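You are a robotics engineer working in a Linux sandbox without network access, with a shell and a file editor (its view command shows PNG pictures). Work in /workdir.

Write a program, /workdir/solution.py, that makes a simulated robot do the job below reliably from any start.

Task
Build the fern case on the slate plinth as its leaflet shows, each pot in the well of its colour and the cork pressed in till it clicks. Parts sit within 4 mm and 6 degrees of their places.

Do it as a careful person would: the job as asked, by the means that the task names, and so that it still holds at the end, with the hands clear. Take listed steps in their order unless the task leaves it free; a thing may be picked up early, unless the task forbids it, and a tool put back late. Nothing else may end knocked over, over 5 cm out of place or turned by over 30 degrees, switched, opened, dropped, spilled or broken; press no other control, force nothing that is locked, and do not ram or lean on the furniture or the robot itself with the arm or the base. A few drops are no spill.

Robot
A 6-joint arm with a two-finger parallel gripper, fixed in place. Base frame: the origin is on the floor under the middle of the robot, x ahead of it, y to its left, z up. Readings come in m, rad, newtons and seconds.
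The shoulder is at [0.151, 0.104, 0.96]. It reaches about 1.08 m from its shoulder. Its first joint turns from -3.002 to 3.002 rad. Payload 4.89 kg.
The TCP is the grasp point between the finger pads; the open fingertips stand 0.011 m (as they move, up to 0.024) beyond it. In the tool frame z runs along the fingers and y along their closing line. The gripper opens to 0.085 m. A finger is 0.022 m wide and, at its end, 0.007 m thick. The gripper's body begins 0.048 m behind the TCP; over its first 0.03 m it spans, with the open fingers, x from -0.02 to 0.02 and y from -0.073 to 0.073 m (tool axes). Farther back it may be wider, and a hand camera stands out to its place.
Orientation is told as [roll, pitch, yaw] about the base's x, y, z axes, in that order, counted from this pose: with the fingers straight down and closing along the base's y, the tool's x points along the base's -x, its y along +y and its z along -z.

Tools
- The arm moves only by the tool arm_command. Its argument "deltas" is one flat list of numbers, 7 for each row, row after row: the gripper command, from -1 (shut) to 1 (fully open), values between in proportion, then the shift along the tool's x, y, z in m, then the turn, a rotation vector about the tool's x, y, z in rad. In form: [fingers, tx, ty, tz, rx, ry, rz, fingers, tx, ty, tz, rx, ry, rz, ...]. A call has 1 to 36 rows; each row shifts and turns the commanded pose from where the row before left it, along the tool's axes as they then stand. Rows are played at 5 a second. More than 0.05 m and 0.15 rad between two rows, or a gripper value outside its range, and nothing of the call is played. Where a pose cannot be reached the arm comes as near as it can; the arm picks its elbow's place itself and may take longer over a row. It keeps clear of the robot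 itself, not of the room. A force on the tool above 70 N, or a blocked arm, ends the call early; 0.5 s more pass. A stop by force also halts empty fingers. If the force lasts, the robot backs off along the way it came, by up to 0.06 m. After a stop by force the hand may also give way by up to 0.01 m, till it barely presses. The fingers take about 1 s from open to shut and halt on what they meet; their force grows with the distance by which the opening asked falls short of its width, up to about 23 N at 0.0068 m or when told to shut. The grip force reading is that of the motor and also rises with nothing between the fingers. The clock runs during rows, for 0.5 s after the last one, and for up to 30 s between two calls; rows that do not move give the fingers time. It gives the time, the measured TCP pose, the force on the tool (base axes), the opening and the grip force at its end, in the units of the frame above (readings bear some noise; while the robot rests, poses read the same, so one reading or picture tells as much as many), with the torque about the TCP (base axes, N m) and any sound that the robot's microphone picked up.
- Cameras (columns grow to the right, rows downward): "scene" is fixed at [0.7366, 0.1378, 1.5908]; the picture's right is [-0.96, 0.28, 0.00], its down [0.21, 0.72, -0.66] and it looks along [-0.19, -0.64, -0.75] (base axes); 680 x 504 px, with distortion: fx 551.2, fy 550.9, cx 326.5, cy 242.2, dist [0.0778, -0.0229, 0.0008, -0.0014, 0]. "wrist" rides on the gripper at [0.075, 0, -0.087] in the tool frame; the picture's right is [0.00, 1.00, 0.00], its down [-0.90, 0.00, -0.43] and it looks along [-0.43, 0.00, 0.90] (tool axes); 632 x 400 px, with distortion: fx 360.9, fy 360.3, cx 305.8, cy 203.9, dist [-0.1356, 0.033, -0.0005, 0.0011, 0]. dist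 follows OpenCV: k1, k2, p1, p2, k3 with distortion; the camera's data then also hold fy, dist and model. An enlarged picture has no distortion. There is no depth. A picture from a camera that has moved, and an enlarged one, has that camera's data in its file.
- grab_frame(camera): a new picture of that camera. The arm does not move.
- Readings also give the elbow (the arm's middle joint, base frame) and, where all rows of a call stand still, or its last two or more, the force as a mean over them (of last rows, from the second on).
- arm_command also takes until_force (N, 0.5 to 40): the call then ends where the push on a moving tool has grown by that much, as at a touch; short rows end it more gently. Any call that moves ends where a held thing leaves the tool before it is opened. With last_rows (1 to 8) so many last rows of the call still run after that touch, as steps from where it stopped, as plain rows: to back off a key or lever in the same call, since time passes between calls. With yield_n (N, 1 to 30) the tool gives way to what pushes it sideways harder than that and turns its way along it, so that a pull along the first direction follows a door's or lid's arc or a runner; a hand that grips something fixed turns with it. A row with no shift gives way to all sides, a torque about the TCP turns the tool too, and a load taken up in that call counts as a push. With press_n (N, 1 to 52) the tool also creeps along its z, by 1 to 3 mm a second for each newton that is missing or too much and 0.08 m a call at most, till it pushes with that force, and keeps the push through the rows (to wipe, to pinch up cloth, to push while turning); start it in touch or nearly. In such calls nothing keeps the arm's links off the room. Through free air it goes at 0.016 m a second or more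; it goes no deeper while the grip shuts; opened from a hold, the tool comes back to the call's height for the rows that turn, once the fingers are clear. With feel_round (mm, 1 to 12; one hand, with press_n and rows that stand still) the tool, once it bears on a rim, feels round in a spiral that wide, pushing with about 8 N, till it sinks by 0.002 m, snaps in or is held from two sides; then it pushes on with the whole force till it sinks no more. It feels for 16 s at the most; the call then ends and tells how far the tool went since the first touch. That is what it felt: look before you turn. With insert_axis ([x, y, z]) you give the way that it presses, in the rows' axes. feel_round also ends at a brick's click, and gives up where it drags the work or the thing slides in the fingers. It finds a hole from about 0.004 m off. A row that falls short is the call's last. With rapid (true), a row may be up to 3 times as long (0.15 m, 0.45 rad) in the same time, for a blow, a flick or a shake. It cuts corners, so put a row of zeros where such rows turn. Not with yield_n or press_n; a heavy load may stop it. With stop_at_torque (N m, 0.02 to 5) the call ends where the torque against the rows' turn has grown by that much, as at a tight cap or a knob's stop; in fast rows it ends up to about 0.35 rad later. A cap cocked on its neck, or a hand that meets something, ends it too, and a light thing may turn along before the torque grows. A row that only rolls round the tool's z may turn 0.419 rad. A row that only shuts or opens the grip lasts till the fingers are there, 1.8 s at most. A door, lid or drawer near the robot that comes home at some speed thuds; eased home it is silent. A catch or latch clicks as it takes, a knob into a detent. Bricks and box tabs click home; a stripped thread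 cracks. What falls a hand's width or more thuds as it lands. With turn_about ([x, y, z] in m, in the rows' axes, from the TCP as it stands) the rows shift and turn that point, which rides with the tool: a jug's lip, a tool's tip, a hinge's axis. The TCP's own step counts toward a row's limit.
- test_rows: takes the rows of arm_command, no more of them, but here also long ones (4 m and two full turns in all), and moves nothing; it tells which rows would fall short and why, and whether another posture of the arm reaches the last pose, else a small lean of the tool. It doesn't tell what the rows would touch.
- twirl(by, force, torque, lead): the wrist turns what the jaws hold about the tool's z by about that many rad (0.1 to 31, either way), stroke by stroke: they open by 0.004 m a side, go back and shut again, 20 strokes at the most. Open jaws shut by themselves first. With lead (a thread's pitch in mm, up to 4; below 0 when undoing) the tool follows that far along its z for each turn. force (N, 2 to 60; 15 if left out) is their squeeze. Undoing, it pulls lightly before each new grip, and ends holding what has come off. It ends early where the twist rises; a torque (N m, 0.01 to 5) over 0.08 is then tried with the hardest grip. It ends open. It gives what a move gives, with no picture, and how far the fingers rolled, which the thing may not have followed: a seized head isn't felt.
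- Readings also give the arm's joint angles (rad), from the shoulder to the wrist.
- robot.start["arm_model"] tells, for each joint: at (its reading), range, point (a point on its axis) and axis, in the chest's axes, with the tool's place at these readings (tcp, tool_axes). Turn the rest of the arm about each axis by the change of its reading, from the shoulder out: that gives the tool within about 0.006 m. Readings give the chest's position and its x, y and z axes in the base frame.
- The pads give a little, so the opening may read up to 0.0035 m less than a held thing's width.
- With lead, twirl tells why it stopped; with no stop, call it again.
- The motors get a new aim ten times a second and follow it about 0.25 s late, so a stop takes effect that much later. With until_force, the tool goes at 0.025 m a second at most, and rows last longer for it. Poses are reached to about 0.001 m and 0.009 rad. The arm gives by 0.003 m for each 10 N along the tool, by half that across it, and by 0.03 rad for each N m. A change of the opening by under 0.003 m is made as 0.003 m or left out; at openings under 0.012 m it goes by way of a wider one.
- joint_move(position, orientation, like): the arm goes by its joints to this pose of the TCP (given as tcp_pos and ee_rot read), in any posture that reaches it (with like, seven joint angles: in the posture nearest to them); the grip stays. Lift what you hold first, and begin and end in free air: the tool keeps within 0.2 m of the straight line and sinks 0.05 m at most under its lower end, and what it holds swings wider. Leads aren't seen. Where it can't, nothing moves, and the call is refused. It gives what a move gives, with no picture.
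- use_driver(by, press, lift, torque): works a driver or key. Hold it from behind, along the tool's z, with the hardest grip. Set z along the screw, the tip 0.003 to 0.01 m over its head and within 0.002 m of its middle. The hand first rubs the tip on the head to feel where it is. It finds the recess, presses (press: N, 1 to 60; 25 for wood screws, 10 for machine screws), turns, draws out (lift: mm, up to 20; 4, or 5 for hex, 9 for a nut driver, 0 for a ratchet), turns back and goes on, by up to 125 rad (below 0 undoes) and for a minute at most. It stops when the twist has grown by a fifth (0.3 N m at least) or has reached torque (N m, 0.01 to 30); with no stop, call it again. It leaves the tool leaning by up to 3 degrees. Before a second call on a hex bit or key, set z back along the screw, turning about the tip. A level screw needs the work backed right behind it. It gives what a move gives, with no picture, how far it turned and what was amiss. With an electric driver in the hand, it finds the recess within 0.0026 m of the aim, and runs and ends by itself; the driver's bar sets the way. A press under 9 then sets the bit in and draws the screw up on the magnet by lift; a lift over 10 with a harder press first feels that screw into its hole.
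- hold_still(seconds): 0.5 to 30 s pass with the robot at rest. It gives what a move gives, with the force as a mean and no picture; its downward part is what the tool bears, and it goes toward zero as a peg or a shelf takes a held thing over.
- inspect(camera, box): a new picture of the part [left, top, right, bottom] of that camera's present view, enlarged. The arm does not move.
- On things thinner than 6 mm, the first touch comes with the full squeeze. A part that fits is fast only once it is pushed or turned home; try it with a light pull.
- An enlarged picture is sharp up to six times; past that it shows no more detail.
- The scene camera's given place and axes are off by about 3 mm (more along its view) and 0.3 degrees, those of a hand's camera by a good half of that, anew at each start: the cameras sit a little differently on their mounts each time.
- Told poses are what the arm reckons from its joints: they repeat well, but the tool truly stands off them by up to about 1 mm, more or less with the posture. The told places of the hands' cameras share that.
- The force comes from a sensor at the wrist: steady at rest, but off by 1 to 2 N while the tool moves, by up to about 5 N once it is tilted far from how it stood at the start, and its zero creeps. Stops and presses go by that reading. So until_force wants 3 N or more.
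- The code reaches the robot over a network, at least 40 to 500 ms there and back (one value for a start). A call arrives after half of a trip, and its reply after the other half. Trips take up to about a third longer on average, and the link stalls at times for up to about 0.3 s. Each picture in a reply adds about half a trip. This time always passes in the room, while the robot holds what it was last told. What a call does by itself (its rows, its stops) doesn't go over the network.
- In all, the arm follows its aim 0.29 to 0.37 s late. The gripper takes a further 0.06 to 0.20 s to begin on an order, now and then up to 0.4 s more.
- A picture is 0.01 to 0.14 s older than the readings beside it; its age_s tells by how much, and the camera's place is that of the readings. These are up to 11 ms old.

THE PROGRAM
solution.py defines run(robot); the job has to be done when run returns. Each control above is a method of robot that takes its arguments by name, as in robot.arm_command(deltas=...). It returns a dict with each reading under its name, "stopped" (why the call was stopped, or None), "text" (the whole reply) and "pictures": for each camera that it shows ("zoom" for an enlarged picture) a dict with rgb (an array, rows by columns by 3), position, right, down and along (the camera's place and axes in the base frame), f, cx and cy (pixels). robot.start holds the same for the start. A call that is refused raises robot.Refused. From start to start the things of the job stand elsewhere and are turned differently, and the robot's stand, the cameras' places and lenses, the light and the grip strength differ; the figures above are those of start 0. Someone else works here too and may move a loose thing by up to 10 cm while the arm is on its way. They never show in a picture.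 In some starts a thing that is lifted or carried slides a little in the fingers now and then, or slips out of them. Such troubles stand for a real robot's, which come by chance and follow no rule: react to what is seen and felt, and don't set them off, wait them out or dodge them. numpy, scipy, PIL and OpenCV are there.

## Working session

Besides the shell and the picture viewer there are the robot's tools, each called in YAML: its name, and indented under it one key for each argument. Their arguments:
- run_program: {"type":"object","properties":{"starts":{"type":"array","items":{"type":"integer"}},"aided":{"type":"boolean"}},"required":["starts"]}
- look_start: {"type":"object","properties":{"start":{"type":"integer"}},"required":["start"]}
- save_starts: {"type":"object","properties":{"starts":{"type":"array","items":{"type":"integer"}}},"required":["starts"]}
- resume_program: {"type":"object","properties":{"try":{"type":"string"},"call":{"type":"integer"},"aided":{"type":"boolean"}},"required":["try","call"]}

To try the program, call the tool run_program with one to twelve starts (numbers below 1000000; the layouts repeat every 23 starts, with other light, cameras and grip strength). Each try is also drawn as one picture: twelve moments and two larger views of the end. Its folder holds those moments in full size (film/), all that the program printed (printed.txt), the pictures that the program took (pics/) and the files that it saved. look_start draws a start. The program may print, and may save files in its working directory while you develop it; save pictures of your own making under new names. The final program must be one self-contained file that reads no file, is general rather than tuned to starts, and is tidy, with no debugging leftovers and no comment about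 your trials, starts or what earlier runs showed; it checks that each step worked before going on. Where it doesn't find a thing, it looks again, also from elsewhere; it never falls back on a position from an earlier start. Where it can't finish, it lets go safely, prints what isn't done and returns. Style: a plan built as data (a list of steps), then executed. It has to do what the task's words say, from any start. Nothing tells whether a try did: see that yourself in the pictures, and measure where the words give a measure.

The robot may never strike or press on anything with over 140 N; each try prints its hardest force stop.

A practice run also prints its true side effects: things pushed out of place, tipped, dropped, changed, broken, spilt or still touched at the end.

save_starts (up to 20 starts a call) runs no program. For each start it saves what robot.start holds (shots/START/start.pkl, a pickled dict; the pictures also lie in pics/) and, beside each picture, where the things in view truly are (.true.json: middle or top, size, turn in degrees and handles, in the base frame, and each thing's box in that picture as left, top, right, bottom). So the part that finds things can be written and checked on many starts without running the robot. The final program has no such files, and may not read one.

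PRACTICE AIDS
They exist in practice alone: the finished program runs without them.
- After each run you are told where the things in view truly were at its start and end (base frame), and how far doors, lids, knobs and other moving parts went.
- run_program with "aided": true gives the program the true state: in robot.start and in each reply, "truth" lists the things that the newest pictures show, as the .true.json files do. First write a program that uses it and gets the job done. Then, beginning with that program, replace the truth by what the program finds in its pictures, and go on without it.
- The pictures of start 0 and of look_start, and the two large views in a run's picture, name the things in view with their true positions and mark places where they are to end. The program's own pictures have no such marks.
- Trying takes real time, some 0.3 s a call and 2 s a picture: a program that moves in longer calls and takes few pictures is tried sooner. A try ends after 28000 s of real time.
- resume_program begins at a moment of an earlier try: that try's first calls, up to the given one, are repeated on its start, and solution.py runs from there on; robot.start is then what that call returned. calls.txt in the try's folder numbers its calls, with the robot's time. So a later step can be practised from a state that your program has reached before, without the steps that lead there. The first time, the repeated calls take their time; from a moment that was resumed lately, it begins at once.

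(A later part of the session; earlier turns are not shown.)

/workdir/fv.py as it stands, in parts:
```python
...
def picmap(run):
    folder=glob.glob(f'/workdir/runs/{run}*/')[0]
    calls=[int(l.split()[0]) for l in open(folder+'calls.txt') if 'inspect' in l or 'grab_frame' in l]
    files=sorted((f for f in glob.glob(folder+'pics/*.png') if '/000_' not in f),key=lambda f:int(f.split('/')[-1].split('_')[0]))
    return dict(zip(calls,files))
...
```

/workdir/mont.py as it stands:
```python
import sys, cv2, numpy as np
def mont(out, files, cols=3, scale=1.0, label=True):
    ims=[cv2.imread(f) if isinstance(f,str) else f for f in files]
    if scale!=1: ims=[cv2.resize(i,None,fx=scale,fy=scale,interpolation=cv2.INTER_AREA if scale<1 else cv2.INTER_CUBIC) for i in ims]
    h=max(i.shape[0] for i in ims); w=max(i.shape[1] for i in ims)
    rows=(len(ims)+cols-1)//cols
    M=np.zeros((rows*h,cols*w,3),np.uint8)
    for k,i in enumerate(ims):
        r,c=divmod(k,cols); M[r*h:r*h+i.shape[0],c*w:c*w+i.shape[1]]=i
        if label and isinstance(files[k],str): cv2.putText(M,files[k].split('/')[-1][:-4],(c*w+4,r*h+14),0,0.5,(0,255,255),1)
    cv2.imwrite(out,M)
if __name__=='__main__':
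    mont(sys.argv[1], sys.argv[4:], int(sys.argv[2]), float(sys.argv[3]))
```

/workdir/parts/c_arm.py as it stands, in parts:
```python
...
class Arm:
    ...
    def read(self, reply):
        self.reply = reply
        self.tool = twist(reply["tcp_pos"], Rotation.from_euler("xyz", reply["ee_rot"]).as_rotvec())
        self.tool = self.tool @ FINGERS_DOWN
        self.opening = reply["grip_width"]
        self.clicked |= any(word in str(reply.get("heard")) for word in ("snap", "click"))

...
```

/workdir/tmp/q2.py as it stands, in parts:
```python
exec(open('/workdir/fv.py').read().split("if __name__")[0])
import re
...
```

```bash
cd /workdir; cat parts/e_detect.py parts/g_find.py; cat fv.py dv.py; ls; ls runs 2>/dev/null | tail -30
```

```text
# ------------------------------------------------------------- finding things by colour

class Colour:
    """Log brightness, redness and blueness as against the pine table top, and their scatter."""

    def __init__(self, mean, scatter):
        self.mean, self.scatter = np.float32(mean), np.float32(scatter)

    def likeness(self, tints):
        return np.exp(-0.5 * (((tints - self.mean) / self.scatter) ** 2).sum(axis=-1))

    def chance(self, tints):
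        own = self.likeness(tints)
        return own / (own + 0.03 + (0 if self is PINE else PINE.likeness(tints)))


PINE = Colour((-0.05, 0, -0.01), (0.22, 0.035, 0.045))
SLATE = Colour((-0.1, -0.19, 0.3), (0.2, 0.03, 0.04))
OAK = Colour((-0.85, 0.11, -0.02), (0.35, 0.05, 0.08))
COPPER = Colour((-0.55, 0.3, -0.1), (0.35, 0.09, 0.15))
CORK_BROWN = Colour((-0.25, 0, 0.12), (0.25, 0.04, 0.035))
GREEN = Colour((-0.85, -0.4, -0.3), (0.45, 0.12, 0.3))
TERRACOTTA = Colour((-0.65, 0.34, -0.05), (0.3, 0.06, 0.08))
WHITE = Colour((0.05, -0.14, 0.22), (0.22, 0.05, 0.06))
BLUE = Colour((-0.65, -0.38, 0.62), (0.3, 0.13, 0.13))


def pot_marks(colour):
    return [(colour, np.vstack([circle(15, 12, count=8), circle(16, 24, count=8), circle(18, 36, count=8)])),
            (GREEN, np.vstack([circle(8, 48, count=5), circle(10, 54, count=5)]))]


PLINTH_MARKS = [(SLATE, np.vstack([band(73, PLINTH_TOP), band(50, PLINTH_TOP)]))]
LEAFLET_MARKS = [(WHITE, lattice(np.linspace(-195, 195, 9), [-2], np.linspace(15, 285, 6)))]
POST_MARKS = [(OAK, lattice((-4, 4), (-4, 4), range(28, 125, 12)))]
PANE_MARKS = [(COPPER, np.vstack([lattice(np.linspace(-50, 50, 9), [0], [106]),
                                  lattice((-52, 52), [0], range(28, 100, 12))]))]
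FRAME_MARKS = [(OAK, np.vstack([band(54, FRAME_THICKNESS), band(65, FRAME_THICKNESS)]))]
ROOF_MARKS = [(COPPER, np.vstack([band(52, 10), band(66, 10), circle(12, 80, count=6), circle(12, 68, count=6)]))]
CORK_MARKS = [(CORK_BROWN, np.vstack([circle(9, 24, count=8), circle(3, 24, count=2)]))]


def tints_of(view):
    red, green, blue = np.moveaxis(np.log(cv2.GaussianBlur(view.image, (0, 0), 0.7) + 8), 2, 0)
    tints = np.dstack([green, red - green, blue - green])
    wood = np.all((tints > (4.4, 0.05, -0.65)) & (tints < (6, 0.35, -0.2)), axis=2)
    return tints - np.median(tints[wood] if wood.any() else tints.reshape(-1, 3), axis=0)


def open_sight(view):
    """A mask of the picture, 0 where the robot is in the way."""
    mask = np.ones(view.size[::-1], np.float32)
    for solid, place in view.hiders:
        cv2.fillConvexPoly(mask, cv2.convexHull(view.project(apply(place, solid.corners)).astype(np.int32)), 0)
    return cv2.erode(mask, np.ones((7, 7)))


class Chart:
    """A square grid over the table, on which the colours of several views are laid at any height."""

    def __init__(self, views, centre, reach, cell=3 * MM):
        self.views, self.cell, self.count = views, cell, round(2 * reach / cell / 8) * 8
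        self.corner = np.asarray(centre[:2]) - cell * (self.count - 1) / 2
        self.tints, self.masks = [tints_of(view) for view in views], [open_sight(view) for view in views]
        self.chances = functools.cache(lambda colour: [colour.chance(tints) for tints in self.tints])
        self.layer = functools.cache(self.layer)

    def pixels(self, z):
        """For each view, where the cells at a height fall in its picture."""
        x, y = np.meshgrid(*(self.corner[:, None] + self.cell * np.arange(1.5, self.count, 4)))
        points = np.c_[x.ravel(), y.ravel(), np.full(x.size, z)]
        return [cv2.resize(view.project(points).reshape(*x.shape, 2).astype(np.float32), None, fx=4, fy=4)
                for view in self.views]

    def lay(self, images, z):
        """The images laid on the grid at a height, and how well each of them sees each cell."""
        pixels = self.pixels(z)
        return (np.array([sample(image, where) for image, where in zip(stack, pixels)])
                for stack in (images, self.masks))

    def layer(self, colour, z):
        chances, seen = self.lay(self.chances(colour), z)
        return ((chances * seen).sum(axis=0) + 0.04) / (seen.sum(axis=0) + 0.3)

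    def table_height(self, low, high):
        """The height at which the wood's grain lines up in all views."""
        grain = [(tints[..., 0] - cv2.GaussianBlur(tints[..., 0], (0, 0), 10)).clip(-0.1, 0.1) * chance
                 for tints, chance in zip(self.tints, self.chances(PINE))]
        grain = [cv2.GaussianBlur(image, (0, 0), 1.5) for image in grain]

        def agreement(z):
            values = np.multiply(*self.lay(grain, z))
            return (values.sum(axis=0) ** 2).sum() / (values ** 2).sum()

        return max(np.arange(low, high, 3 * MM), key=agreement)

    def table_top(self, z):
        """The corners of the table top, and for each edge that faces away a wall's normal and offset."""
        pine, seen = self.layer(PINE, z) > 0.5, sum(self.lay(self.masks, z)).max(axis=0) > 1
        mask = cv2.morphologyEx(pine.astype(np.uint8), cv2.MORPH_OPEN, np.ones((3, 3)))
        patches = cv2.findContours(mask, cv2.RETR_EXTERNAL, cv2.CHAIN_APPROX_SIMPLE)[0]
        wood = np.vstack([patch for patch in patches if cv2.contourArea(patch) > (0.06 / self.cell) ** 2])
        outline = cv2.approxPolyDP(cv2.convexHull(wood), 8 * MM / self.cell, True)[:, 0].astype(float)
        walls = []
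        for a, b in zip(outline, np.roll(outline, -1, axis=0)):
            normal = unit((b - a)[::-1] * [1, -1])
            inside, outside = (np.linspace(a, b, 40)[None] + normal * side / self.cell for side in (-0.02, 0.03))
            offset = normal @ (self.corner + self.cell * (a + b) / 2)
            if (offset > 0.2 and np.linalg.norm(b - a) * self.cell > 0.15
                    and min(sample(pine * 1.0, inside).mean(), sample(seen * 1.0, outside).mean()) > 0.5):
                walls.append((np.r_[normal, 0], offset + 15 * MM))
        return self.corner + self.cell * outline, walls

    def share(self, colour, points):
        """For each cell, how well some points, shifted to that cell, bear a colour."""
        total = np.zeros((self.count, self.count), np.float32)
        for (x, y), z in zip(np.round(points[:, :2] / self.cell).astype(int), points[:, 2]):
            source, target = zip(*[(slice(max(n, 0), self.count + min(n, 0)), slice(max(-n, 0), self.count - max(n, 0)))
                                   for n in (y, x)])
            total[target] += self.layer(colour, round(z / 0.006) * 0.006)[source]
        return total / len(points)

    def bears(self, colour, points):
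        """How well some points bear a colour."""
        return np.mean([sample(self.layer(colour, round(z / 0.006) * 0.006), (np.array([[[x, y]]]) - self.corner) / self.cell)
                        for x, y, z in points])

    def candidates(self, shape, marks, rest, period):
        """The likeliest poses of a thing that lies in a rest at any spot and yaw, with their scores.

        marks gives points of the thing for each of its colours; the first colour ends at its outline.
        """
        halo = apply(rest, shape.halo)
        radius = np.linalg.norm(halo[:, :2], axis=1).max()
        yaws = np.linspace(0, period, max(1, round(period * radius / (2.5 * self.cell))), endpoint=False)
        scores = []
        for yaw in yaws:
            shares = [self.share(colour, apply(pose(yaw=yaw) @ rest, points * MM)) for colour, points in marks]
            around = self.share(marks[0][0], apply(pose(yaw=yaw), halo))
            scores.append(np.maximum(shares[0] - around, 0) * np.prod(np.sqrt(shares[1:]), axis=0))
        best, which = np.max(scores, axis=0), np.argmax(scores, axis=0)
        rows, columns = np.nonzero((best >= cv2.dilate(best, np.ones((9, 9)))) & (best > 0.04))
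        for score, x, y in sorted(zip(best[rows, columns], columns, rows), reverse=True):
            yield score, pose(*(self.corner + self.cell * np.array([x, y])), 0, yaws[which[y, x]]) @ rest


# ------------------------------------------------------------------------ taking stock

class Finder:
    """Finds things in the views of a chart, first by their colours and then by their edges."""

    def __init__(self, room, chart):
        self.room, self.chart = room, chart

    def find(self, shape, marks, rest, period, count, rise=0.0):
        """Yields up to count poses of things that stand on free spots, the surest first."""
        room, found = self.room, []
        candidates = self.chart.candidates(shape, marks, raised(rest, room.table), period)
        free = ((score, place) for score, place in candidates if room.is_free(apply(place, shape.middle)))
        spread = np.array([4 * MM, 4 * MM, rise, 0, 0, 0.1 if shape.blank else 0.05 * bool(period)])
        for score, place in itertools.islice(free, 2 * count + 3 if count else 0):
            edges = measure(shape, place, self.chart.views, spread * max(1, np.ptp(shape.halo) / 0.2),
                            pose(*apply(place, shape.middle)), room.hiders())
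            self.note(shape, score, edges, place)
            if edges.support >= TRUSTED:
                found.append((score * edges.support ** 2, edges.motion @ place))
        places = (place for _, place in sorted(found, key=lambda entry: -entry[0]))
        return itertools.islice((place for place in places if room.is_free(apply(place, shape.middle))), count)

    def note(self, *what):
        pass

    def plinth(self):
        for place in self.find(PLINTH, PLINTH_MARKS, pose(), QUARTER, 1, rise=5 * MM):
            return place
        raise Setback("the plinth isn't found")

    def leaflet(self):
        for place in self.find(LEAFLET, LEAFLET_MARKS, twist(turn=(-30 * DEG, 0, 0)), 2 * math.pi, 1):
            self.room.add(Thing(LEAFLET, place))

    def wells(self):
        """Turns the plinth's frame to face its front, and tells which well has which pot's colour."""
        plinth = self.room.plinth

        def likeness(place, wells):
            return sum(self.chart.bears(kind.marks[0][0], apply(place, circle(6, PLINTH_TOP - WELL_DEPTH, well, 8) * MM))
                       for kind, well in zip(POTS, wells))

        readings = [(plinth.place @ pose(yaw=quarters * QUARTER), wells)
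                    for quarters in range(4) for wells in itertools.permutations(WELLS)]
        readings.sort(key=lambda reading: -likeness(*reading))
        self.note([round(float(likeness(*reading)), 2) for reading in readings[:3]], readings[0][1])
        if likeness(*readings[0]) < likeness(*readings[1]) + 0.2:
            raise Setback("the wells' colours can't be told")
        plinth.place = readings[0][0]
        return dict(zip(POTS, readings[0][1]))

    def still_there(self, things):
        """Whether the views show a group of things about where it is thought to be."""
        found = fit([(thing.shape, thing.place) for thing in things], self.chart.views, (MM, MM, 0, 0, 0, 0.01),
                    pose(*things[0].middle), self.room.hiders(*things))
        self.note(things[0].shape, found)
        return found.support >= TRUSTED

    def case(self):
        """Follows the plinth and all that is built on it, should it have been moved."""
        room, case = self.room, self.room.case()
        if self.still_there([room.plinth]) or self.still_there(case):
            return
        room.things = room.others(*case)
        try:
            place = self.plinth()
        finally:
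            room.things += case
        was = room.plinth.place
        motion = pose(*place[:2, 3], was[2, 3], yaw_of(was) + wrap(yaw_of(place) - yaw_of(was), QUARTER)) @ inverse(was)
        for member in case:
            member.place = motion @ member.place

    def parts(self):
        """Keeps the parts that still stand where they were, and looks for the rest."""
        room = self.room
        for thing in [thing for thing in room.waiting() if not self.still_there([thing])]:
            room.things.remove(thing)
        for kind, number in PARTS_LIST.items():
            missing = number - sum(thing.kind is kind for thing in room.things)
            rest = pose(z=STAND_FLOOR * MM if kind.stand else 0)
            period = 0 if kind.shape.blank else kind.shape.period
            for place in self.find(kind.shape, kind.marks, rest, period, missing):
                room.note_stand(room.add(Thing(kind.shape, place, kind)))


# usage: fv.py run tag...   -> tmp/f.png ; also importable helpers
exec(open('/workdir/dv.py').read())
def readfits(run):
    out={}
    with open(glob.glob(f'/workdir/runs/{run}*/fits.pkl')[0],'rb') as f:
        while True:
            try: d=pickle.load(f); out[d['tag']]=d
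            except EOFError: return out
@functools.lru_cache(None)
def picmap(run):
    folder=glob.glob(f'/workdir/runs/{run}*/')[0]
    calls=[int(l.split()[0]) for l in open(folder+'calls.txt') if 'inspect' in l or 'grab_frame' in l]
    files=sorted((f for f in glob.glob(folder+'pics/*.png') if '/000_' not in f),key=lambda f:int(f.split('/')[-1].split('_')[0]))
    return dict(zip(calls,files))
def picof(run,n): return loadpic(picmap(run)[n][:-4])
def rebuild(run,d):
    S=lambda hs:[(Solid(c/MM),p) for c,p in hs]
    vs=[]
    for n,cam,place,hid in d['views']:
        v=View(picof(run,n),place,S(hid)); v.cam=cam; vs.append(v)
    return [(globals()[s],p) for s,p in d['items']],vs,S(d['hiders'])
def draw(items,v,hid,scale=1):
    return overlay(v,items,scale,False,hid)
if __name__=='__main__':
    run=sys.argv[1]; F=readfits(run); ims=[]
    for t in sys.argv[2:]:
        d=F[int(t)]; items,vs,hid=rebuild(run,d)
        for v in vs:
            its=[(s,d['motion']@p) for s,p in items]
            im=cv2.resize(v.image[:,:,::-1].astype(np.uint8),None,fx=1,fy=1)
            for s,p in its:
                tr=Trace(v,s,p,[*hid,*bodies_of((a,b) for a,b in its if b is not p)])
                if len(tr.points):
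                    for u in tr.pixels(inverse(v.place)@p): cv2.circle(im,(int(round(u[0]*8)),int(round(u[1]*8))),8,(0,255,0),-1,cv2.LINE_AA,3)
            cv2.putText(im,t,(4,16),0,0.6,(0,255,255),2); ims.append(im)
    mont('/workdir/tmp/f.png',ims,min(len(ims),2 if len(ims)==4 else 3))
# dev helpers on top of the parts
import glob, json, pickle, time, sys
for _f in sorted(glob.glob('/workdir/parts/[a-z]_*.py')): exec(compile(open(_f).read(),_f,'exec'))
from mont import mont
def loadpic(path):
    p=json.load(open(path+'.json')); p['rgb']=cv2.imread(path+'.png')[:,:,::-1].copy(); return p
def told(p): return frame_of(p['position'],[p['right'],p['down'],p['along']])
NOM=frame_of([0.075,0,-0.087],[[0,1,0],[-0.9028,0,-0.43],[-0.43,0,0.9028]])
def overlay(view,items,scale=2,crop=False,hiders=()):
    im=cv2.resize(view.image[:,:,::-1].astype(np.uint8),None,fx=scale,fy=scale,interpolation=cv2.INTER_CUBIC); allp=[]
    for k,(shape,place) in enumerate(items):
        t=Trace(view,shape,place,hiders)
        if not len(t.points): continue
        px=(t.pixels(inverse(view.place)@place)+.5)*scale-.5; allp.append(px)
        for u in px: cv2.circle(im,(int(round(u[0]*8)),int(round(u[1]*8))),8,[(0,255,0),(255,0,255),(255,255,0)][k%3],-1,cv2.LINE_AA,3)
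    if crop and allp:
        px=np.vstack(allp); lo=np.maximum(px.min(0)-25,0).astype(int); hi=(px.max(0)+25).astype(int); im=im[lo[1]:hi[1],lo[0]:hi[0]]
    return im
def show(T): return '(%.1f %.1f %.1f | yaw %.2f tilt %.2f)'%(*(T[:3,3]*1000),math.degrees(yaw_of(T)),math.degrees(tilt_of(T)))
__pycache__
devlib.py
dv.py
fv.py
hooks.py
meas.py
mont.py
parts
pics
runs
shots
solution.py
start0
sv.py
tmp
013_start26
013_start27
013_start28
013_start29
013_start30
013_start31
013_start32
013_start33
013_start34
013_start48
014_start46
014_start47
014_start49
014_start50
014_start51
014_start52
014_start53
014_start54
014_start55
014_start56
014_start57
014_start71
015_start69
015_start70
015_start72
015_start73
015_start74
015_start75
015_start76
015_start94
```

```bash
cd /workdir/runs/015_start70; ls; ls film; cat printed.txt | head -40; grep -n "carry_out\|SETBACK\|= check\|= set_down\|= choose" log.txt | sed -n 1,140p | cut -c1-170
```

```text
calls.txt
film
film.png
fits.pkl
log.txt
pics
printed.txt
replies.pkl
solution.py
00_0s.png
01_30s.png
02_66s.png
03_131s.png
04_185s.png
05_291s.png
06_401s.png
07_563s.png
08_614s.png
09_725s.png
10_852s.png
11_911s.png
back pane: it sits 4.5 mm and 1.1 degrees off
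back pane: it can't be lined up with its seat
back pane: it sits 4.1 mm and 1.1 degrees off
cork: the fingers closed to 0.0 mm
The fern case is built.
37:> carry_out fern pot
109:  = choose az 330 lean 0 off 0 cost 0.0
136:  = set_down above 0.3
144:  = check_seated (0.50 0.18 0.04 | 0.39 0.14 0.10) 0.6 mm 0.4 deg
145:> carry_out nerve plant pot
147:  = choose az 285 lean 0 off 0 cost 0.1
174:  = set_down above 0.3
182:  = check_seated (0.24 -0.12 -0.08 | 0.44 0.22 0.17) 0.6 mm 0.5 deg
183:> carry_out moss pot
185:  = choose az 30 lean 5 off 0 cost 0.8
212:  = set_down above -0.1
220:  = check_seated (-0.58 -0.32 0.01 | -0.00 0.03 -0.08) 0.6 mm 0.1 deg
221:> carry_out front left post
223:  = choose az 270 lean 0 off 0 cost 0.1
232:  = choose az 270 lean 0 off 0 cost 0.1
270:  = set_down above 0.8
278:  = check_seated (-0.24 0.17 -0.49 | 0.15 -0.10 -0.31) 0.6 mm 0.4 deg
279:> carry_out front right post
281:  = choose az 180 lean 0 off 0 cost 0.1
312:  = set_down above 0.4
320:  = check_seated (-0.23 0.08 -0.42 | -0.09 -0.20 0.16) 0.7 mm 0.3 deg
321:> carry_out back right post
323:  = choose az 90 lean 0 off 0 cost 0.0
354:  = set_down above 0.2
362:  = check_seated (-0.15 -0.25 -0.09 | -0.11 0.09 0.00) 0.2 mm 0.1 deg
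363:> carry_out back left post
365:  = choose az 0 lean 0 off 0 cost 0.0
417:  = set_down above 0.4
425:  = check_seated (-0.30 -0.10 -0.16 | 0.08 0.15 -0.06) 0.3 mm 0.2 deg
426:> carry_out back pane
428:  = choose az 180 lean 0 off 0 cost 0.2
468:  = set_down above 1.1
484:  SETBACK in check_seated it sits 4.5 mm and 1.1 degrees off
485:  SETBACK in carry_out it sits 4.5 mm and 1.1 degrees off
488:> carry_out back pane
516:  = choose az 180 lean 0 off 0 cost 0.4
608:  SETBACK in line_up it can't be lined up with its seat
609:  SETBACK in set_down it can't be lined up with its seat
610:  SETBACK in carry_out it can't be lined up with its seat
618:  SETBACK in measure_held the plinth isn't where it was
619:  SETBACK in set_down the plinth isn't where it was
625:> carry_out back pane
653:  = choose az 180 lean 0 off 0 cost 0.4
693:  = set_down above 6.2
709:  SETBACK in check_seated it sits 4.1 mm and 1.1 degrees off
710:  SETBACK in carry_out it sits 4.1 mm and 1.1 degrees off
713:> carry_out back pane
741:  = choose az 180 lean 0 off 0 cost 0.4
781:  = set_down above 3.4
793:  = check_seated (-1.47 -0.20 0.95 | 0.13 -0.24 0.00) 2.0 mm 0.3 deg
794:> carry_out left pane
796:  = choose az 180 lean 0 off 0 cost 0.0
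845:  = set_down above 0.3
853:  = check_seated (-0.31 0.65 0.19 | -0.19 -0.15 -0.27) 1.0 mm 0.4 deg
854:> carry_out front pane
856:  = choose az 180 lean 0 off 0 cost 0.2
896:  = set_down above 2.0
904:  = check_seated (-1.03 0.53 0.97 | 0.11 -0.19 -0.18) 1.6 mm 0.3 deg
905:> carry_out right pane
907:  = choose az 180 lean 0 off 0 cost 0.1
947:  = set_down above 0.9
955:  = check_seated (-0.39 0.24 0.29 | -0.20 -0.10 -0.39) 0.7 mm 0.4 deg
956:> carry_out oak frame
958:  = choose az 270 lean 0 off 59 cost 0.0
993:  = set_down above 0.0
1001:  = check_seated (-0.40 -0.44 -0.32 | 0.03 -0.01 -0.26) 0.7 mm 0.3 deg
1002:> carry_out roof
1004:  = choose az 270 lean 0 off 0 cost 0.0
1033:  = set_down above 0.2
1041:  = check_seated (0.02 -1.45 0.02 | 0.00 0.00 -0.06) 1.4 mm 0.1 deg
1042:> carry_out cork
1044:  = choose az 285 lean -5 off 0 cost 1.9
1053:  SETBACK in pick the fingers closed to 0.0 mm
1054:  SETBACK in carry_out the fingers closed to 0.0 mm
1057:> carry_out cork
1078:  = choose az 300 lean 0 off 0 cost 1.7
1107:  = set_down above 1.0
```

```bash
cd /workdir/runs/015_start70; sed -n 426,793p log.txt | grep -v "cand\|stock\|note\|still_there" | cut -c1-200 | grep -v "measure_held POST\|look_at" | sed -n 1,200p
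```

```text
> carry_out back pane
> choose back pane
  = choose az 180 lean 0 off 0 cost 0.2
 c185 arm n11  t342 p[0.8157, -0.2498, 0.9208] r[-0.001, 0.002, -0.913] F[0.1, 0.1, -0.1] T[0.03, -0.02, -0.03] w0.0300  
 c186 arm n1  t343 p[0.8158, -0.2498, 0.921] r[-0.001, 0.0, -0.913] F[-0.1, 0.2, -0.3] T[0.01, -0.06, -0.03] w0.0152  
   fit230 measure_waiting PANE x1 v[187] (0.60 -1.72 0.00 | 0.00 0.00 0.36) sup 0.88 n 128
> pick 
 c188 arm n4  t345 p[0.8158, -0.2529, 0.8889] r[-0.001, 0.0, -0.913] F[0.2, 0.2, 0.1] T[-0.01, 0.0, -0.03] w0.0152  
 c189 arm n8 {'until_force': 6.0} t348 p[0.8156, -0.2526, 0.8513] r[-0.001, 0.002, -0.913] F[0.1, 0.3, -0.1] T[-0.03, -0.04, -0.01] w0.0152  
 c190 arm n1  t350 p[0.8158, -0.2528, 0.8515] r[0.002, -0.007, -0.913] F[-0.5, -0.1, 2.0] T[-0.04, -0.02, -0.03] w0.0031  
 c191 arm n3  t351 p[0.8157, -0.2526, 0.8808] r[0.004, -0.007, -0.913] F[-0.2, 0.5, -1.0] T[-0.05, -0.06, -0.02] w0.0031  
> set_down   
 c192 arm n17  t356 p[0.5854, -0.2632, 1.0104] r[0.002, -0.007, -2.037] F[-0.1, 0.3, -0.6] T[-0.02, -0.04, -0.02] w0.0031  
> measure_held 
   fit235 measure_held PANE x1 v[193, 194] (1.20 -0.74 -0.24 | 0.02 0.28 0.39) sup 0.81 n 221
   fit236 measure_held PANE x1 v[193, 194] (0.13 -0.91 0.76 | 0.04 1.89 0.33) sup 0.72 n 228
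  = measure_held grip (0.24 0.48 -0.95 | -0.09 0.68 0.50) goal (1.35 0.27 135.84 | 0.03 -0.48 0.60)
> line_up   
 c195 arm n2 {'until_force': 6.0} t360 p[0.5856, -0.264, 0.9891] r[0.004, -0.016, -2.046] F[0.1, -0.1, 0.0] T[0.05, -0.02, -0.02] w0.0031  
> measure_held 
   fit241 measure_held PANE x1 v[196, 197] (0.04 -0.15 0.24 | 0.17 -0.17 -0.18) sup 0.79 n 197
   fit242 measure_held PANE x1 v[196, 197] (-2.18 -0.26 2.92 | 0.19 -1.48 -0.21) sup 0.77 n 189
  = measure_held grip (0.28 0.33 -0.72 | 0.08 0.50 0.32) goal (-0.45 -0.38 114.86 | -0.20 0.22 -0.09)
 c198 arm n6 {'until_force': 6.0} t364 p[0.5844, -0.2639, 0.9892] r[0.004, -0.016, -2.046] F[0.0, 0.3, -0.9] T[-0.03, -0.03, -0.04] w0.0031  
> measure_held 
   fit247 measure_held PANE x1 v[199, 200] (-0.11 -0.01 0.30 | -0.03 -0.11 0.03) sup 0.80 n 198
   fit248 measure_held PANE x1 v[199, 200] (-0.12 -0.02 0.32 | -0.02 -0.12 0.02) sup 0.80 n 195
  = measure_held grip (0.18 0.31 -0.42 | 0.05 0.39 0.35) goal (-0.77 0.58 115.39 | -0.16 0.28 -0.11)
  = line_up [  0.88   0.34 115.65]
 c201 arm n31 {'until_force': 6.0} t373 p[0.5845, -0.2657, 0.8748] r[0.003, -0.01, -2.046] F[-0.1, -0.1, 0.7] T[0.15, -0.17, -0.03] w0.0031 stopped in row 31: the force on the tool changed by as much 
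  = set_down above 1.1
> release
 c202 arm n1  t375 p[0.5845, -0.2657, 0.8748] r[0.003, -0.012, -2.046] F[-0.7, 0.0, 0.3] T[0.05, -0.14, -0.03] w0.0148  
 c203 arm n5  t377 p[0.5848, -0.2655, 0.9454] r[0.003, -0.012, -2.046] F[-0.3, -0.1, -0.1] T[0.03, -0.07, -0.03] w0.0148  
> check_seated 
   fit251 check_seated PANE x1 v[204, 205] (0.44 -0.50 0.65 | 0.42 -0.01 0.02) sup 0.89 n 108
 c206 arm n22  t384 p[0.5379, -0.2773, 0.9921] r[-0.005, -0.002, 0.195] F[0.3, -0.2, -0.2] T[0.06, 0.01, -0.03] w0.0148  
   fit254 check_seated PANE x1 v[207, 208] (-0.03 -0.83 -1.49 | -0.12 -0.26 0.04) sup 0.80 n 103
 c209 arm n18  t390 p[0.5878, -0.2188, 0.9892] r[-0.009, -0.002, -1.593] F[-0.1, 0.3, 0.1] T[-0.01, -0.05, -0.04] w0.0148  
   fit257 check_seated PANE x1 v[210, 211] (-0.00 0.67 -1.18 | 0.99 0.00 -0.19) sup 0.76 n 102
  SETBACK in check_seated it sits 4.5 mm and 1.1 degrees off
  SETBACK in carry_out it sits 4.5 mm and 1.1 degrees off
> recover
 c212 arm n5  t393 p[0.5875, -0.2188, 1.06] r[-0.007, -0.002, -1.592] F[0.3, -0.1, -0.4] T[0.04, 0.01, -0.06] w0.0148  
> carry_out back pane
> survey
 c213 arm n4  t395 p[0.5876, -0.2187, 1.1006] r[-0.007, -0.002, -1.592] F[0.1, 0.5, -0.6] T[-0.05, 0.0, -0.03] w0.0148  
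 c214 arm n1  t397 p[0.5877, -0.2187, 1.1005] r[-0.007, -0.002, -1.592] F[0.0, 0.6, -0.3] T[-0.07, -0.01, -0.03] w0.0846  
 c215 arm n13  t401 p[0.4934, -0.1149, 1.16] r[-0.005, -0.003, -0.249] F[0.2, 0.5, -0.5] T[-0.04, 0.0, -0.02] w0.0846  
 c218 arm n5  t404 p[0.4418, -0.2375, 1.1597] r[0.002, 0.001, -0.557] F[-0.1, 0.0, -0.3] T[0.04, -0.04, -0.03] w0.0846  
 c220 arm n5  t406 p[0.3555, -0.3406, 1.1597] r[0.002, -0.004, -0.853] F[0.5, 0.3, -0.6] T[-0.01, 0.08, -0.04] w0.0846  
 c222 arm n7  t409 p[0.4794, -0.4849, 1.1592] r[0.0, 0.0, -0.855] F[-0.3, 0.2, -0.4] T[-0.02, -0.06, -0.03] w0.0846  
 c225 arm n7  t413 p[0.6042, -0.3386, 1.16] r[0.0, 0.004, -0.56] F[0.1, -0.6, -0.4] T[0.09, -0.03, -0.04] w0.0846  
 c227 arm n7  t417 p[0.6787, -0.1628, 1.1601] r[-0.002, -0.002, -0.252] F[0.3, -0.5, -0.9] T[0.1, 0.02, -0.03] w0.0846  
> choose back pane
  = choose az 180 lean 0 off 0 cost 0.4
 c229 arm n17  t426 p[0.5871, -0.267, 0.9415] r[-0.021, 0.007, -2.044] F[0.2, 0.0, 0.1] T[0.03, -0.01, -0.02] w0.0846  
 c230 arm n1  t428 p[0.587, -0.2672, 0.9417] r[-0.021, 0.0, -2.042] F[0.2, 0.0, 0.0] T[0.03, 0.02, -0.01] w0.0148  
   fit266 measure_waiting PANE x1 v[231] (-0.89 0.45 0.00 | 0.00 0.00 0.21) sup 0.94 n 62
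> pick 
 c232 arm n4  t430 p[0.584, -0.2683, 0.9102] r[-0.012, 0.001, -2.044] F[0.2, 0.0, -0.1] T[0.04, -0.01, -0.02] w0.0148  
 c233 arm n8 {'until_force': 6.0} t433 p[0.5841, -0.2685, 0.873] r[-0.012, 0.001, -2.044] F[0.4, 0.1, -0.1] T[-0.01, 0.03, 0.01] w0.0148  
 c234 arm n1  t434 p[0.584, -0.2684, 0.8729] r[-0.012, 0.001, -2.044] F[0.0, -0.1, 0.1] T[0.02, -0.05, -0.01] w0.0031  
 c235 arm n3  t436 p[0.5836, -0.2678, 0.9031] r[-0.012, 0.001, -2.044] F[0.1, 0.3, -0.9] T[-0.05, -0.05, -0.05] w0.0031  
> set_down   
 c236 arm n8  t439 p[0.5837, -0.2663, 1.0111] r[0.016, -0.003, -2.042] F[-0.1, -0.5, 0.0] T[0.08, -0.04, -0.02] w0.0031  
> measure_held 
   fit271 measure_held PANE x1 v[237, 238] (-0.72 0.08 2.65 | 0.47 -0.60 0.04) sup 0.77 n 202
   fit272 measure_held PANE x1 v[237, 238] (-3.36 0.00 4.33 | 0.40 -0.74 -0.02) sup 0.76 n 200
  = measure_held grip (-3.29 0.30 2.10 | 0.08 -0.57 0.35) goal (0.01 -0.67 139.51 | -0.87 0.61 0.17)
> line_up   
 c239 arm n2 {'until_force': 6.0} t443 p[0.5837, -0.2671, 0.9868] r[-0.005, 0.012, -2.042] F[0.4, 0.2, -0.8] T[-0.02, 0.03, -0.02] w0.0031  
> measure_held 
   fit277 measure_held PANE x1 v[240, 241] (-0.96 -0.09 0.16 | -0.03 0.36 -0.04) sup 0.78 n 187
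   fit278 measure_held PANE x1 v[240, 241] (-1.81 -0.13 0.47 | -0.07 0.53 -0.06) sup 0.77 n 188
  = measure_held grip (-4.25 0.20 2.25 | 0.05 -0.21 0.31) goal (1.93 1.36 115.80 | 0.32 -0.63 0.15)
 c242 arm n6 {'until_force': 6.0} t446 p[0.5834, -0.2679, 0.9862] r[-0.004, 0.004, -2.046] F[0.2, 0.2, -0.9] T[0.0, 0.02, -0.02] w0.0031  
> measure_held 
   fit283 measure_held PANE x1 v[243, 244] (0.33 -0.00 0.83 | 0.04 -0.77 -0.01) sup 0.80 n 187
   fit284 measure_held PANE x1 v[243, 244] (0.11 -0.01 1.16 | 0.05 -0.95 -0.02) sup 0.80 n 187
  = measure_held grip (-3.93 0.20 3.09 | 0.10 -0.97 0.30) goal (-1.29 0.64 115.69 | 0.17 0.61 -0.05)
 c245 arm n6 {'until_force': 6.0} t451 p[0.584, -0.2683, 0.9856] r[0.0, 0.015, -2.045] F[-0.1, 0.1, -0.3] T[0.01, -0.03, -0.02] w0.0031  
> measure_held 
   fit289 measure_held PANE x1 v[246, 247] (-0.54 -0.03 0.31 | 0.07 -0.41 -0.02) sup 0.77 n 184
   fit290 measure_held PANE x1 v[246, 247] (-0.66 -0.04 0.46 | 0.07 -0.49 -0.04) sup 0.77 n 184
  = measure_held grip (-4.48 0.17 3.38 | 0.17 -1.39 0.28) goal (0.05 -0.51 115.81 | -0.12 0.29 -0.07)
 c248 arm n6 {'until_force': 6.0} t455 p[0.5837, -0.2686, 0.9851] r[0.0, 0.019, -2.044] F[0.5, -0.7, -1.0] T[0.1, 0.03, -0.01] w0.0031  
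> measure_held 
   fit295 measure_held PANE x1 v[249, 250] (-1.30 0.03 0.36 | -0.07 0.53 0.01) sup 0.79 n 182
   fit296 measure_held PANE x1 v[249, 250] (-1.37 0.01 0.31 | -0.05 0.63 -0.01) sup 0.78 n 182
  = measure_held grip (-5.79 0.19 3.71 | 0.11 -0.85 0.29) goal (2.06 -0.18 115.54 | -0.07 -0.44 0.10)
 c251 arm n6 {'until_force': 6.0} t459 p[0.5821, -0.2698, 0.9847] r[0.003, 0.012, -2.043] F[0.3, 0.2, -0.6] T[-0.01, 0.02, -0.01] w0.0031  
> measure_held 
   fit301 measure_held PANE x1 v[252, 253] (1.01 -0.01 0.32 | 0.05 -0.72 0.01) sup 0.79 n 185
   fit302 measure_held PANE x1 v[252, 253] (1.09 -0.01 0.21 | 0.05 -0.65 0.01) sup 0.79 n 185
  = measure_held grip (-4.79 0.19 4.05 | 0.16 -1.57 0.29) goal (-2.67 0.35 115.50 | -0.27 0.66 0.04)
 c254 arm n6 {'until_force': 6.0} t463 p[0.5826, -0.2687, 0.984] r[0.0, 0.024, -2.046] F[0.2, 0.1, -0.6] T[0.03, -0.01, -0.01] w0.0031  
> measure_held 
   fit307 measure_held PANE x1 v[255, 256] (-0.75 -0.02 -0.29 | -0.06 0.61 -0.02) sup 0.78 n 182
   fit308 measure_held PANE x1 v[255, 256] (0.27 -0.00 -0.35 | -0.01 0.15 -0.00) sup 0.77 n 187
  = measure_held grip (-5.53 0.17 3.74 | 0.10 -0.96 0.28) goal (1.17 1.03 114.47 | -0.05 -0.59 -0.02)
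 c257 arm n6 {'until_force': 6.0} t467 p[0.5822, -0.2704, 0.9848] r[0.002, 0.014, -2.044] F[0.3, -0.2, -0.7] T[0.04, 0.02, -0.02] w0.0031  
> measure_held 
   fit313 measure_held PANE x1 v[258, 259] (0.72 0.03 0.31 | 0.05 -0.60 0.02) sup 0.79 n 185
   fit314 measure_held PANE x1 v[258, 259] (0.74 0.03 0.31 | 0.05 -0.61 0.02) sup 0.79 n 185
  = measure_held grip (-4.81 0.20 4.06 | 0.15 -1.56 0.29) goal (-3.08 0.04 115.44 | -0.16 0.58 0.03)
 c260 arm n6 {'until_force': 6.0} t471 p[0.5833, -0.2692, 0.9845] r[-0.002, 0.026, -2.044] F[0.4, 0.5, -0.6] T[-0.08, 0.01, -0.03] w0.0031  
> measure_held 
   fit319 measure_held PANE x1 v[261, 262] (-1.03 -0.02 -0.32 | -0.05 0.79 -0.03) sup 0.78 n 185
   fit320 measure_held PANE x1 v[261, 262] (2.30 0.11 -4.09 | -0.03 2.55 0.05) sup 0.81 n 191
  = measure_held grip (-5.84 0.18 3.71 | 0.10 -0.78 0.26) goal (2.08 0.16 114.94 | 0.03 -0.88 0.07)
  SETBACK in line_up it can't be lined up with its seat
  SETBACK in set_down it can't be lined up with its seat
  SETBACK in carry_out it can't be lined up with its seat
> recover
> put_back
> set_down  
 c263 arm n8  t475 p[0.5817, -0.2719, 0.9165] r[-0.021, -0.003, -2.043] F[4.0, 7.6, 10.4] T[-0.36, 0.24, -0.06] w0.0031  
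> measure_held 
  SETBACK in measure_held the plinth isn't where it was
  SETBACK in set_down the plinth isn't where it was
 c266 arm n10  t479 p[0.5813, -0.2728, 0.9189] r[-0.017, 0.01, -2.042] F[3.3, 6.5, 8.9] T[-0.36, 0.18, -0.04] w0.0031  
 c267 arm n16 {'until_force': 6.0} t482 p[0.5818, -0.2709, 0.8799] r[-0.016, 0.019, -2.039] F[4.7, 8.2, 0.8] T[-0.17, -0.02, 0.01] w0.0031 stopped in row 12: the force on the tool changed by as much  
> release
 c268 arm n1  t484 p[0.582, -0.271, 0.8798] r[-0.018, 0.023, -2.04] F[0.4, -0.2, 0.0] T[0.05, 0.04, -0.01] w0.0148  
 c269 arm n5  t486 p[0.5792, -0.2754, 0.9503] r[-0.018, 0.023, -2.04] F[0.5, 0.1, -1.1] T[0.01, 0.05, -0.01] w0.0148  
> carry_out back pane
> survey
 c270 arm n10  t489 p[0.579, -0.2766, 1.1009] r[-0.018, 0.023, -2.04] F[0.5, -0.3, -0.9] T[0.06, 0.07, -0.03] w0.0148  
 c271 arm n1  t492 p[0.579, -0.2766, 1.1008] r[-0.018, 0.023, -2.04] F[0.1, -0.5, -1.2] T[0.1, 0.02, -0.03] w0.0850  
 c272 arm n16  t496 p[0.5266, -0.1805, 1.1607] r[0.011, 0.006, -0.359] F[0.3, 0.3, -1.0] T[-0.01, 0.0, -0.04] w0.0850  
 c275 arm n6  t499 p[0.4565, -0.3054, 1.1606] r[-0.005, -0.002, -0.651] F[0.5, 0.3, -0.8] T[-0.03, 0.04, -0.04] w0.0850  
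 c277 arm n6  t502 p[0.3487, -0.4096, 1.1602] r[0.005, -0.003, -0.951] F[1.1, 0.2, -0.2] T[0.02, 0.14, -0.05] w0.0850  
 c279 arm n7  t505 p[0.4621, -0.5729, 1.1592] r[-0.003, -0.003, -0.96] F[0.0, -0.2, -0.7] T[0.04, -0.03, -0.01] w0.0850  
 c282 arm n8  t508 p[0.6151, -0.4279, 1.1605] r[-0.002, 0.003, -0.656] F[-0.3, -0.3, -0.5] T[0.05, -0.06, -0.02] w0.0850  
 c284 arm n7  t511 p[0.7159, -0.2447, 1.1603] r[0.003, -0.002, -0.356] F[0.1, -0.2, -0.8] T[0.03, -0.03, -0.04] w0.0850  
> choose back pane
  = choose az 180 lean 0 off 0 cost 0.4
 c286 arm n15  t518 p[0.5849, -0.2669, 0.9542] r[-0.012, 0.0, -2.031] F[1.0, -0.2, 0.0] T[0.04, 0.09, -0.02] w0.0850  
 c287 arm n1  t521 p[0.585, -0.2668, 0.9542] r[-0.012, 0.0, -2.03] F[0.8, 0.0, -0.1] T[0.02, 0.07, 0.0] w0.0152  
   fit331 measure_waiting PANE x1 v[288] (2.09 3.15 0.00 | 0.00 0.00 0.36) sup 0.86 n 84
> pick 
 c289 arm n4  t523 p[0.5851, -0.2648, 0.9215] r[-0.012, 0.009, -2.03] F[-0.1, 0.1, -0.4] T[0.02, -0.04, -0.01] w0.0152  
 c290 arm n8 {'until_force': 6.0} t526 p[0.5849, -0.2648, 0.8841] r[-0.012, 0.009, -2.03] F[0.4, 0.3, -0.6] T[-0.03, 0.04, -0.01] w0.0152  
 c291 arm n1  t527 p[0.5849, -0.2648, 0.8841] r[-0.012, 0.009, -2.03] F[0.9, 0.3, -0.3] T[-0.04, 0.03, -0.01] w0.0031  
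 c292 arm n3  t529 p[0.5846, -0.2645, 0.9142] r[-0.012, 0.009, -2.03] F[0.0, 0.3, -1.5] T[-0.02, -0.02, -0.02] w0.0031  
> set_down   
 c293 arm n7  t531 p[0.5835, -0.2669, 1.0101] r[0.0, 0.0, -2.039] F[0.1, -0.7, -0.6] T[0.09, 0.0, -0.01] w0.0031  
> measure_held 
   fit336 measure_held PANE x1 v[294, 295] (1.29 -0.55 -4.01 | 0.04 1.05 0.19) sup 0.72 n 215
   fit337 measure_held PANE x1 v[294, 295] (3.14 -0.45 -7.14 | 0.23 -1.46 0.15) sup 0.77 n 204
  = measure_held grip (-1.45 0.10 -4.40 | -0.09 0.85 0.31) goal (-0.48 0.63 132.34 | 0.15 -1.02 0.27)
> line_up   
 c296 arm n2 {'until_force': 6.0} t535 p[0.5834, -0.2669, 0.9932] r[0.009, -0.014, -2.039] F[0.1, 0.0, -0.3] T[0.01, -0.01, -0.02] w0.0031  
> measure_held 
   fit342 measure_held PANE x1 v[297, 298] (0.55 0.06 -1.41 | 0.18 -3.22 -0.07) sup 0.77 n 189
   fit343 measure_held PANE x1 v[297, 298] (0.77 0.08 -1.67 | 0.19 -3.11 -0.05) sup 0.76 n 189
  = measure_held grip (-0.92 0.17 -5.82 | 0.10 -2.37 0.24) goal (-7.78 -0.51 114.06 | -0.57 3.00 0.20)
 c299 arm n6 {'until_force': 6.0} t538 p[0.5828, -0.2672, 0.9945] r[-0.002, 0.039, -2.028] F[0.4, -0.4, -0.9] T[0.05, 0.03, 0.0] w0.0031  
> measure_held 
   fit348 measure_held PANE x1 v[300, 301] (0.02 0.01 -0.20 | -0.01 -0.08 0.03) sup 0.79 n 189
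   fit349 measure_held PANE x1 v[300, 301] (0.03 0.01 -0.22 | -0.01 -0.07 0.03) sup 0.79 n 189
  = measure_held grip (-0.89 0.18 -6.02 | 0.08 -2.45 0.27) goal (-2.63 0.85 115.05 | 0.05 0.03 0.92)
  = line_up [  0.53   0.34 115.07]
 c302 arm n31 {'until_force': 6.0} t547 p[0.5827, -0.2681, 0.8855] r[-0.002, 0.04, -2.028] F[0.6, 0.9, 0.4] T[0.08, -0.05, 0.0] w0.0031 stopped in row 30: the force on the tool changed by as much  
  = set_down above 6.2
> release
 c303 arm n1  t548 p[0.5826, -0.268, 0.8855] r[-0.002, 0.04, -2.028] F[0.2, -0.1, -0.1] T[0.05, 0.02, -0.01] w0.0148  
 c304 arm n5  t550 p[0.5819, -0.2683, 0.9553] r[-0.002, 0.04, -2.028] F[0.8, 0.2, -0.9] T[-0.03, 0.07, -0.03] w0.0148  
> check_seated 
   fit352 check_seated PANE x1 v[305, 306] (0.36 -0.30 -2.20 | 0.30 0.15 0.17) sup 0.85 n 121
 c307 arm n20  t557 p[0.5364, -0.2769, 0.9946] r[-0.002, -0.002, 0.19] F[0.6, -0.4, -0.8] T[0.09, 0.06, -0.03] w0.0148  
   fit355 check_seated PANE x1 v[308, 309] (-0.08 -0.89 -3.63 | -0.21 -0.35 -0.15) sup 0.81 n 117
 c310 arm n18  t563 p[0.5855, -0.2204, 0.9909] r[-0.009, -0.004, -1.592] F[0.1, -0.7, -1.0] T[0.11, -0.02, -0.05] w0.0148  
   fit358 check_seated PANE x1 v[311, 312] (-0.00 1.05 -1.02 | 0.96 0.00 0.03) sup 0.77 n 102
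  SETBACK in check_seated it sits 4.1 mm and 1.1 degrees off
  SETBACK in carry_out it sits 4.1 mm and 1.1 degrees off
> recover
 c313 arm n5  t566 p[0.5851, -0.2201, 1.0605] r[-0.007, -0.004, -1.592] F[0.3, 0.1, -1.0] T[0.01, 0.02, -0.02] w0.0148  
> carry_out back pane
> survey
 c314 arm n4  t568 p[0.5852, -0.2204, 1.1002] r[-0.007, -0.004, -1.592] F[0.5, -0.5, -0.7] T[0.08, 0.06, 0.0] w0.0148  
 c315 arm n1  t570 p[0.5852, -0.2204, 1.1002] r[-0.009, -0.004, -1.592] F[0.4, -0.6, -0.6] T[0.09, 0.05, -0.01] w0.0850  
 c316 arm n12  t574 p[0.5819, -0.1722, 1.1293] r[-0.002, -0.009, -0.319] F[0.4, -0.2, -0.7] T[0.04, 0.03, -0.04] w0.0850  
 c319 arm n6  t577 p[0.5094, -0.3178, 1.1297] r[-0.002, 0.007, -0.613] F[0.2, 0.2, -0.7] T[-0.02, 0.01, -0.02] w0.0850  
 c321 arm n6  t580 p[0.3958, -0.4367, 1.1294] r[0.004, -0.007, -0.911] F[0.5, 0.0, -0.3] T[0.02, 0.07, -0.03] w0.0850  
 c323 arm n7  t582 p[0.5104, -0.5885, 1.1288] r[-0.002, 0.001, -0.92] F[0.1, 0.5, -0.5] T[-0.04, 0.01, -0.03] w0.0850  
 c326 arm n8  t586 p[0.6645, -0.4282, 1.1307] r[-0.001, 0.0, -0.616] F[0.0, -0.3, -0.5] T[0.06, -0.03, -0.02] w0.0850  
 c328 arm n8  t589 p[0.7626, -0.23, 1.131] r[-0.001, 0.0, -0.316] F[-0.2, 0.3, -0.6] T[-0.02, -0.05, -0.02] w0.0850  
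> choose back pane
  = choose az 180 lean 0 off 0 cost 0.4
 c330 arm n17  t597 p[0.5859, -0.2678, 0.9425] r[-0.014, 0.0, -2.016] F[0.4, -0.3, -0.1] T[0.08, 0.03, -0.01] w0.0850  
 c331 arm n1  t599 p[0.586, -0.2679, 0.9425] r[-0.016, 0.005, -2.016] F[0.0, 0.0, -0.6] T[0.03, -0.03, -0.02] w0.0152  
   fit367 measure_waiting PANE x1 v[332] (-0.46 0.47 0.00 | 0.00 0.00 0.17) sup 0.93 n 63
> pick 
 c333 arm n4  t602 p[0.5822, -0.269, 0.9105] r[-0.023, -0.005, -2.016] F[0.1, 0.1, -0.3] T[-0.01, 0.0, -0.02] w0.0152  
 c334 arm n8 {'until_force': 6.0} t604 p[0.582, -0.2693, 0.8731] r[-0.023, -0.005, -2.016] F[0.0, -0.4, -0.2] T[0.08, -0.03, -0.03] w0.0152  
 c335 arm n1  t606 p[0.5821, -0.2694, 0.8728] r[-0.012, -0.003, -2.021] F[2.5, -0.8, -0.3] T[-0.07, -0.17, -0.14] w0.0031  
 c336 arm n3  t608 p[0.5823, -0.2694, 0.9029] r[-0.016, -0.005, -2.019] F[1.4, -0.2, -2.6] T[-0.13, -0.14, -0.12] w0.0031  
> set_down   
```

View /workdir/runs/015_start70/film.png

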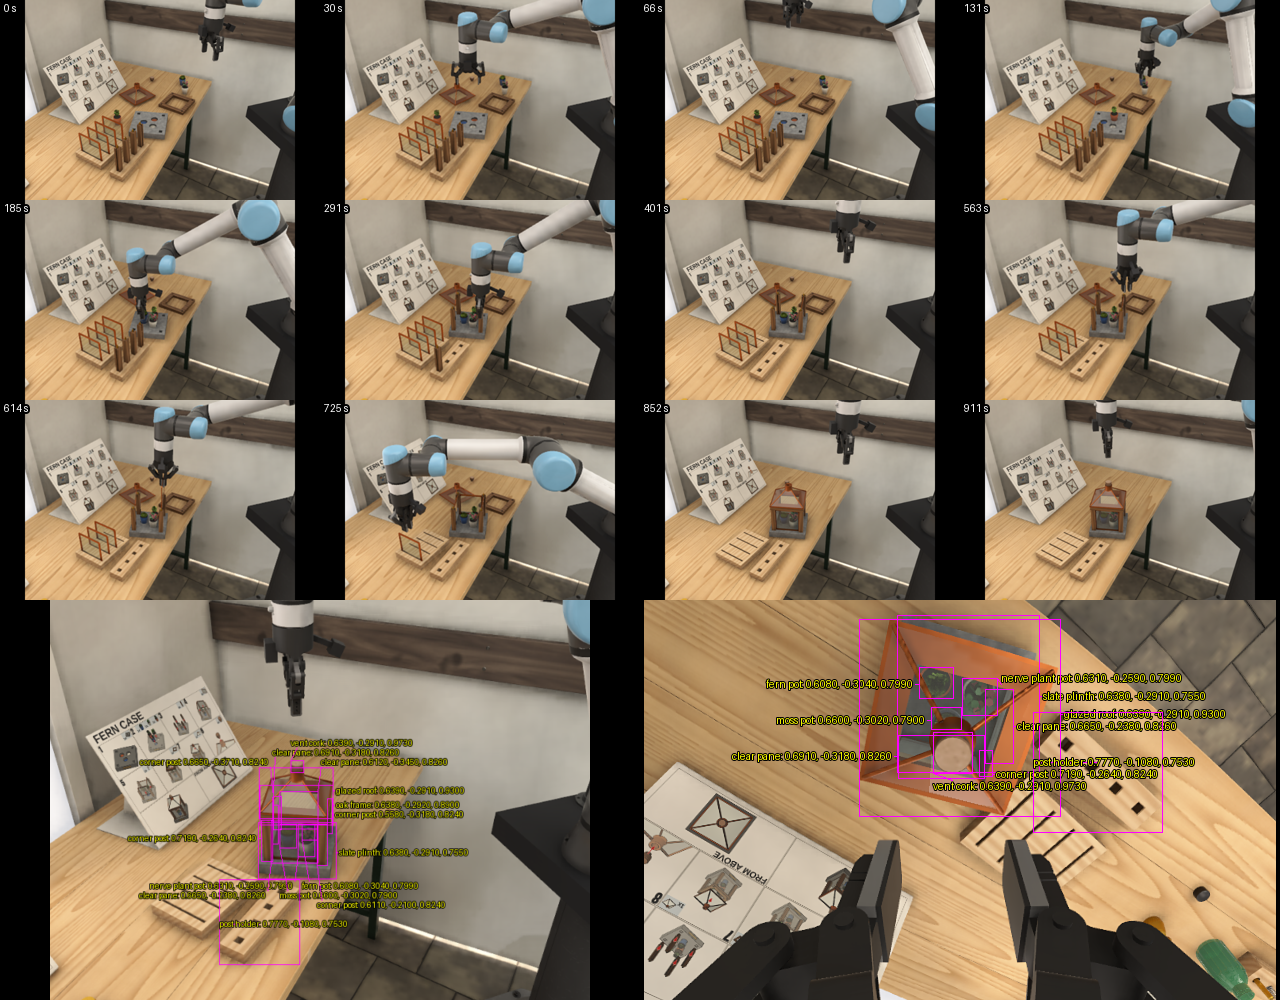

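```bash
cd /workdir; cat > tmp/pp.py <<'E'
exec(open('/workdir/fv.py').read().split("if __name__")[0])
run=sys.argv[1]; ims=[]
for n in sys.argv[2:]:
    im=cv2.imread(picmap(run)[int(n)]); cv2.putText(im,n,(4,16),0,0.6,(0,255,255),2); ims.append(im)
mont('/workdir/tmp/f.png',ims,min(len(ims),2 if len(ims)==4 else 3))
E
python3 tmp/pp.py 015_start70 261 262 264 265
```

```text
(no output)
```

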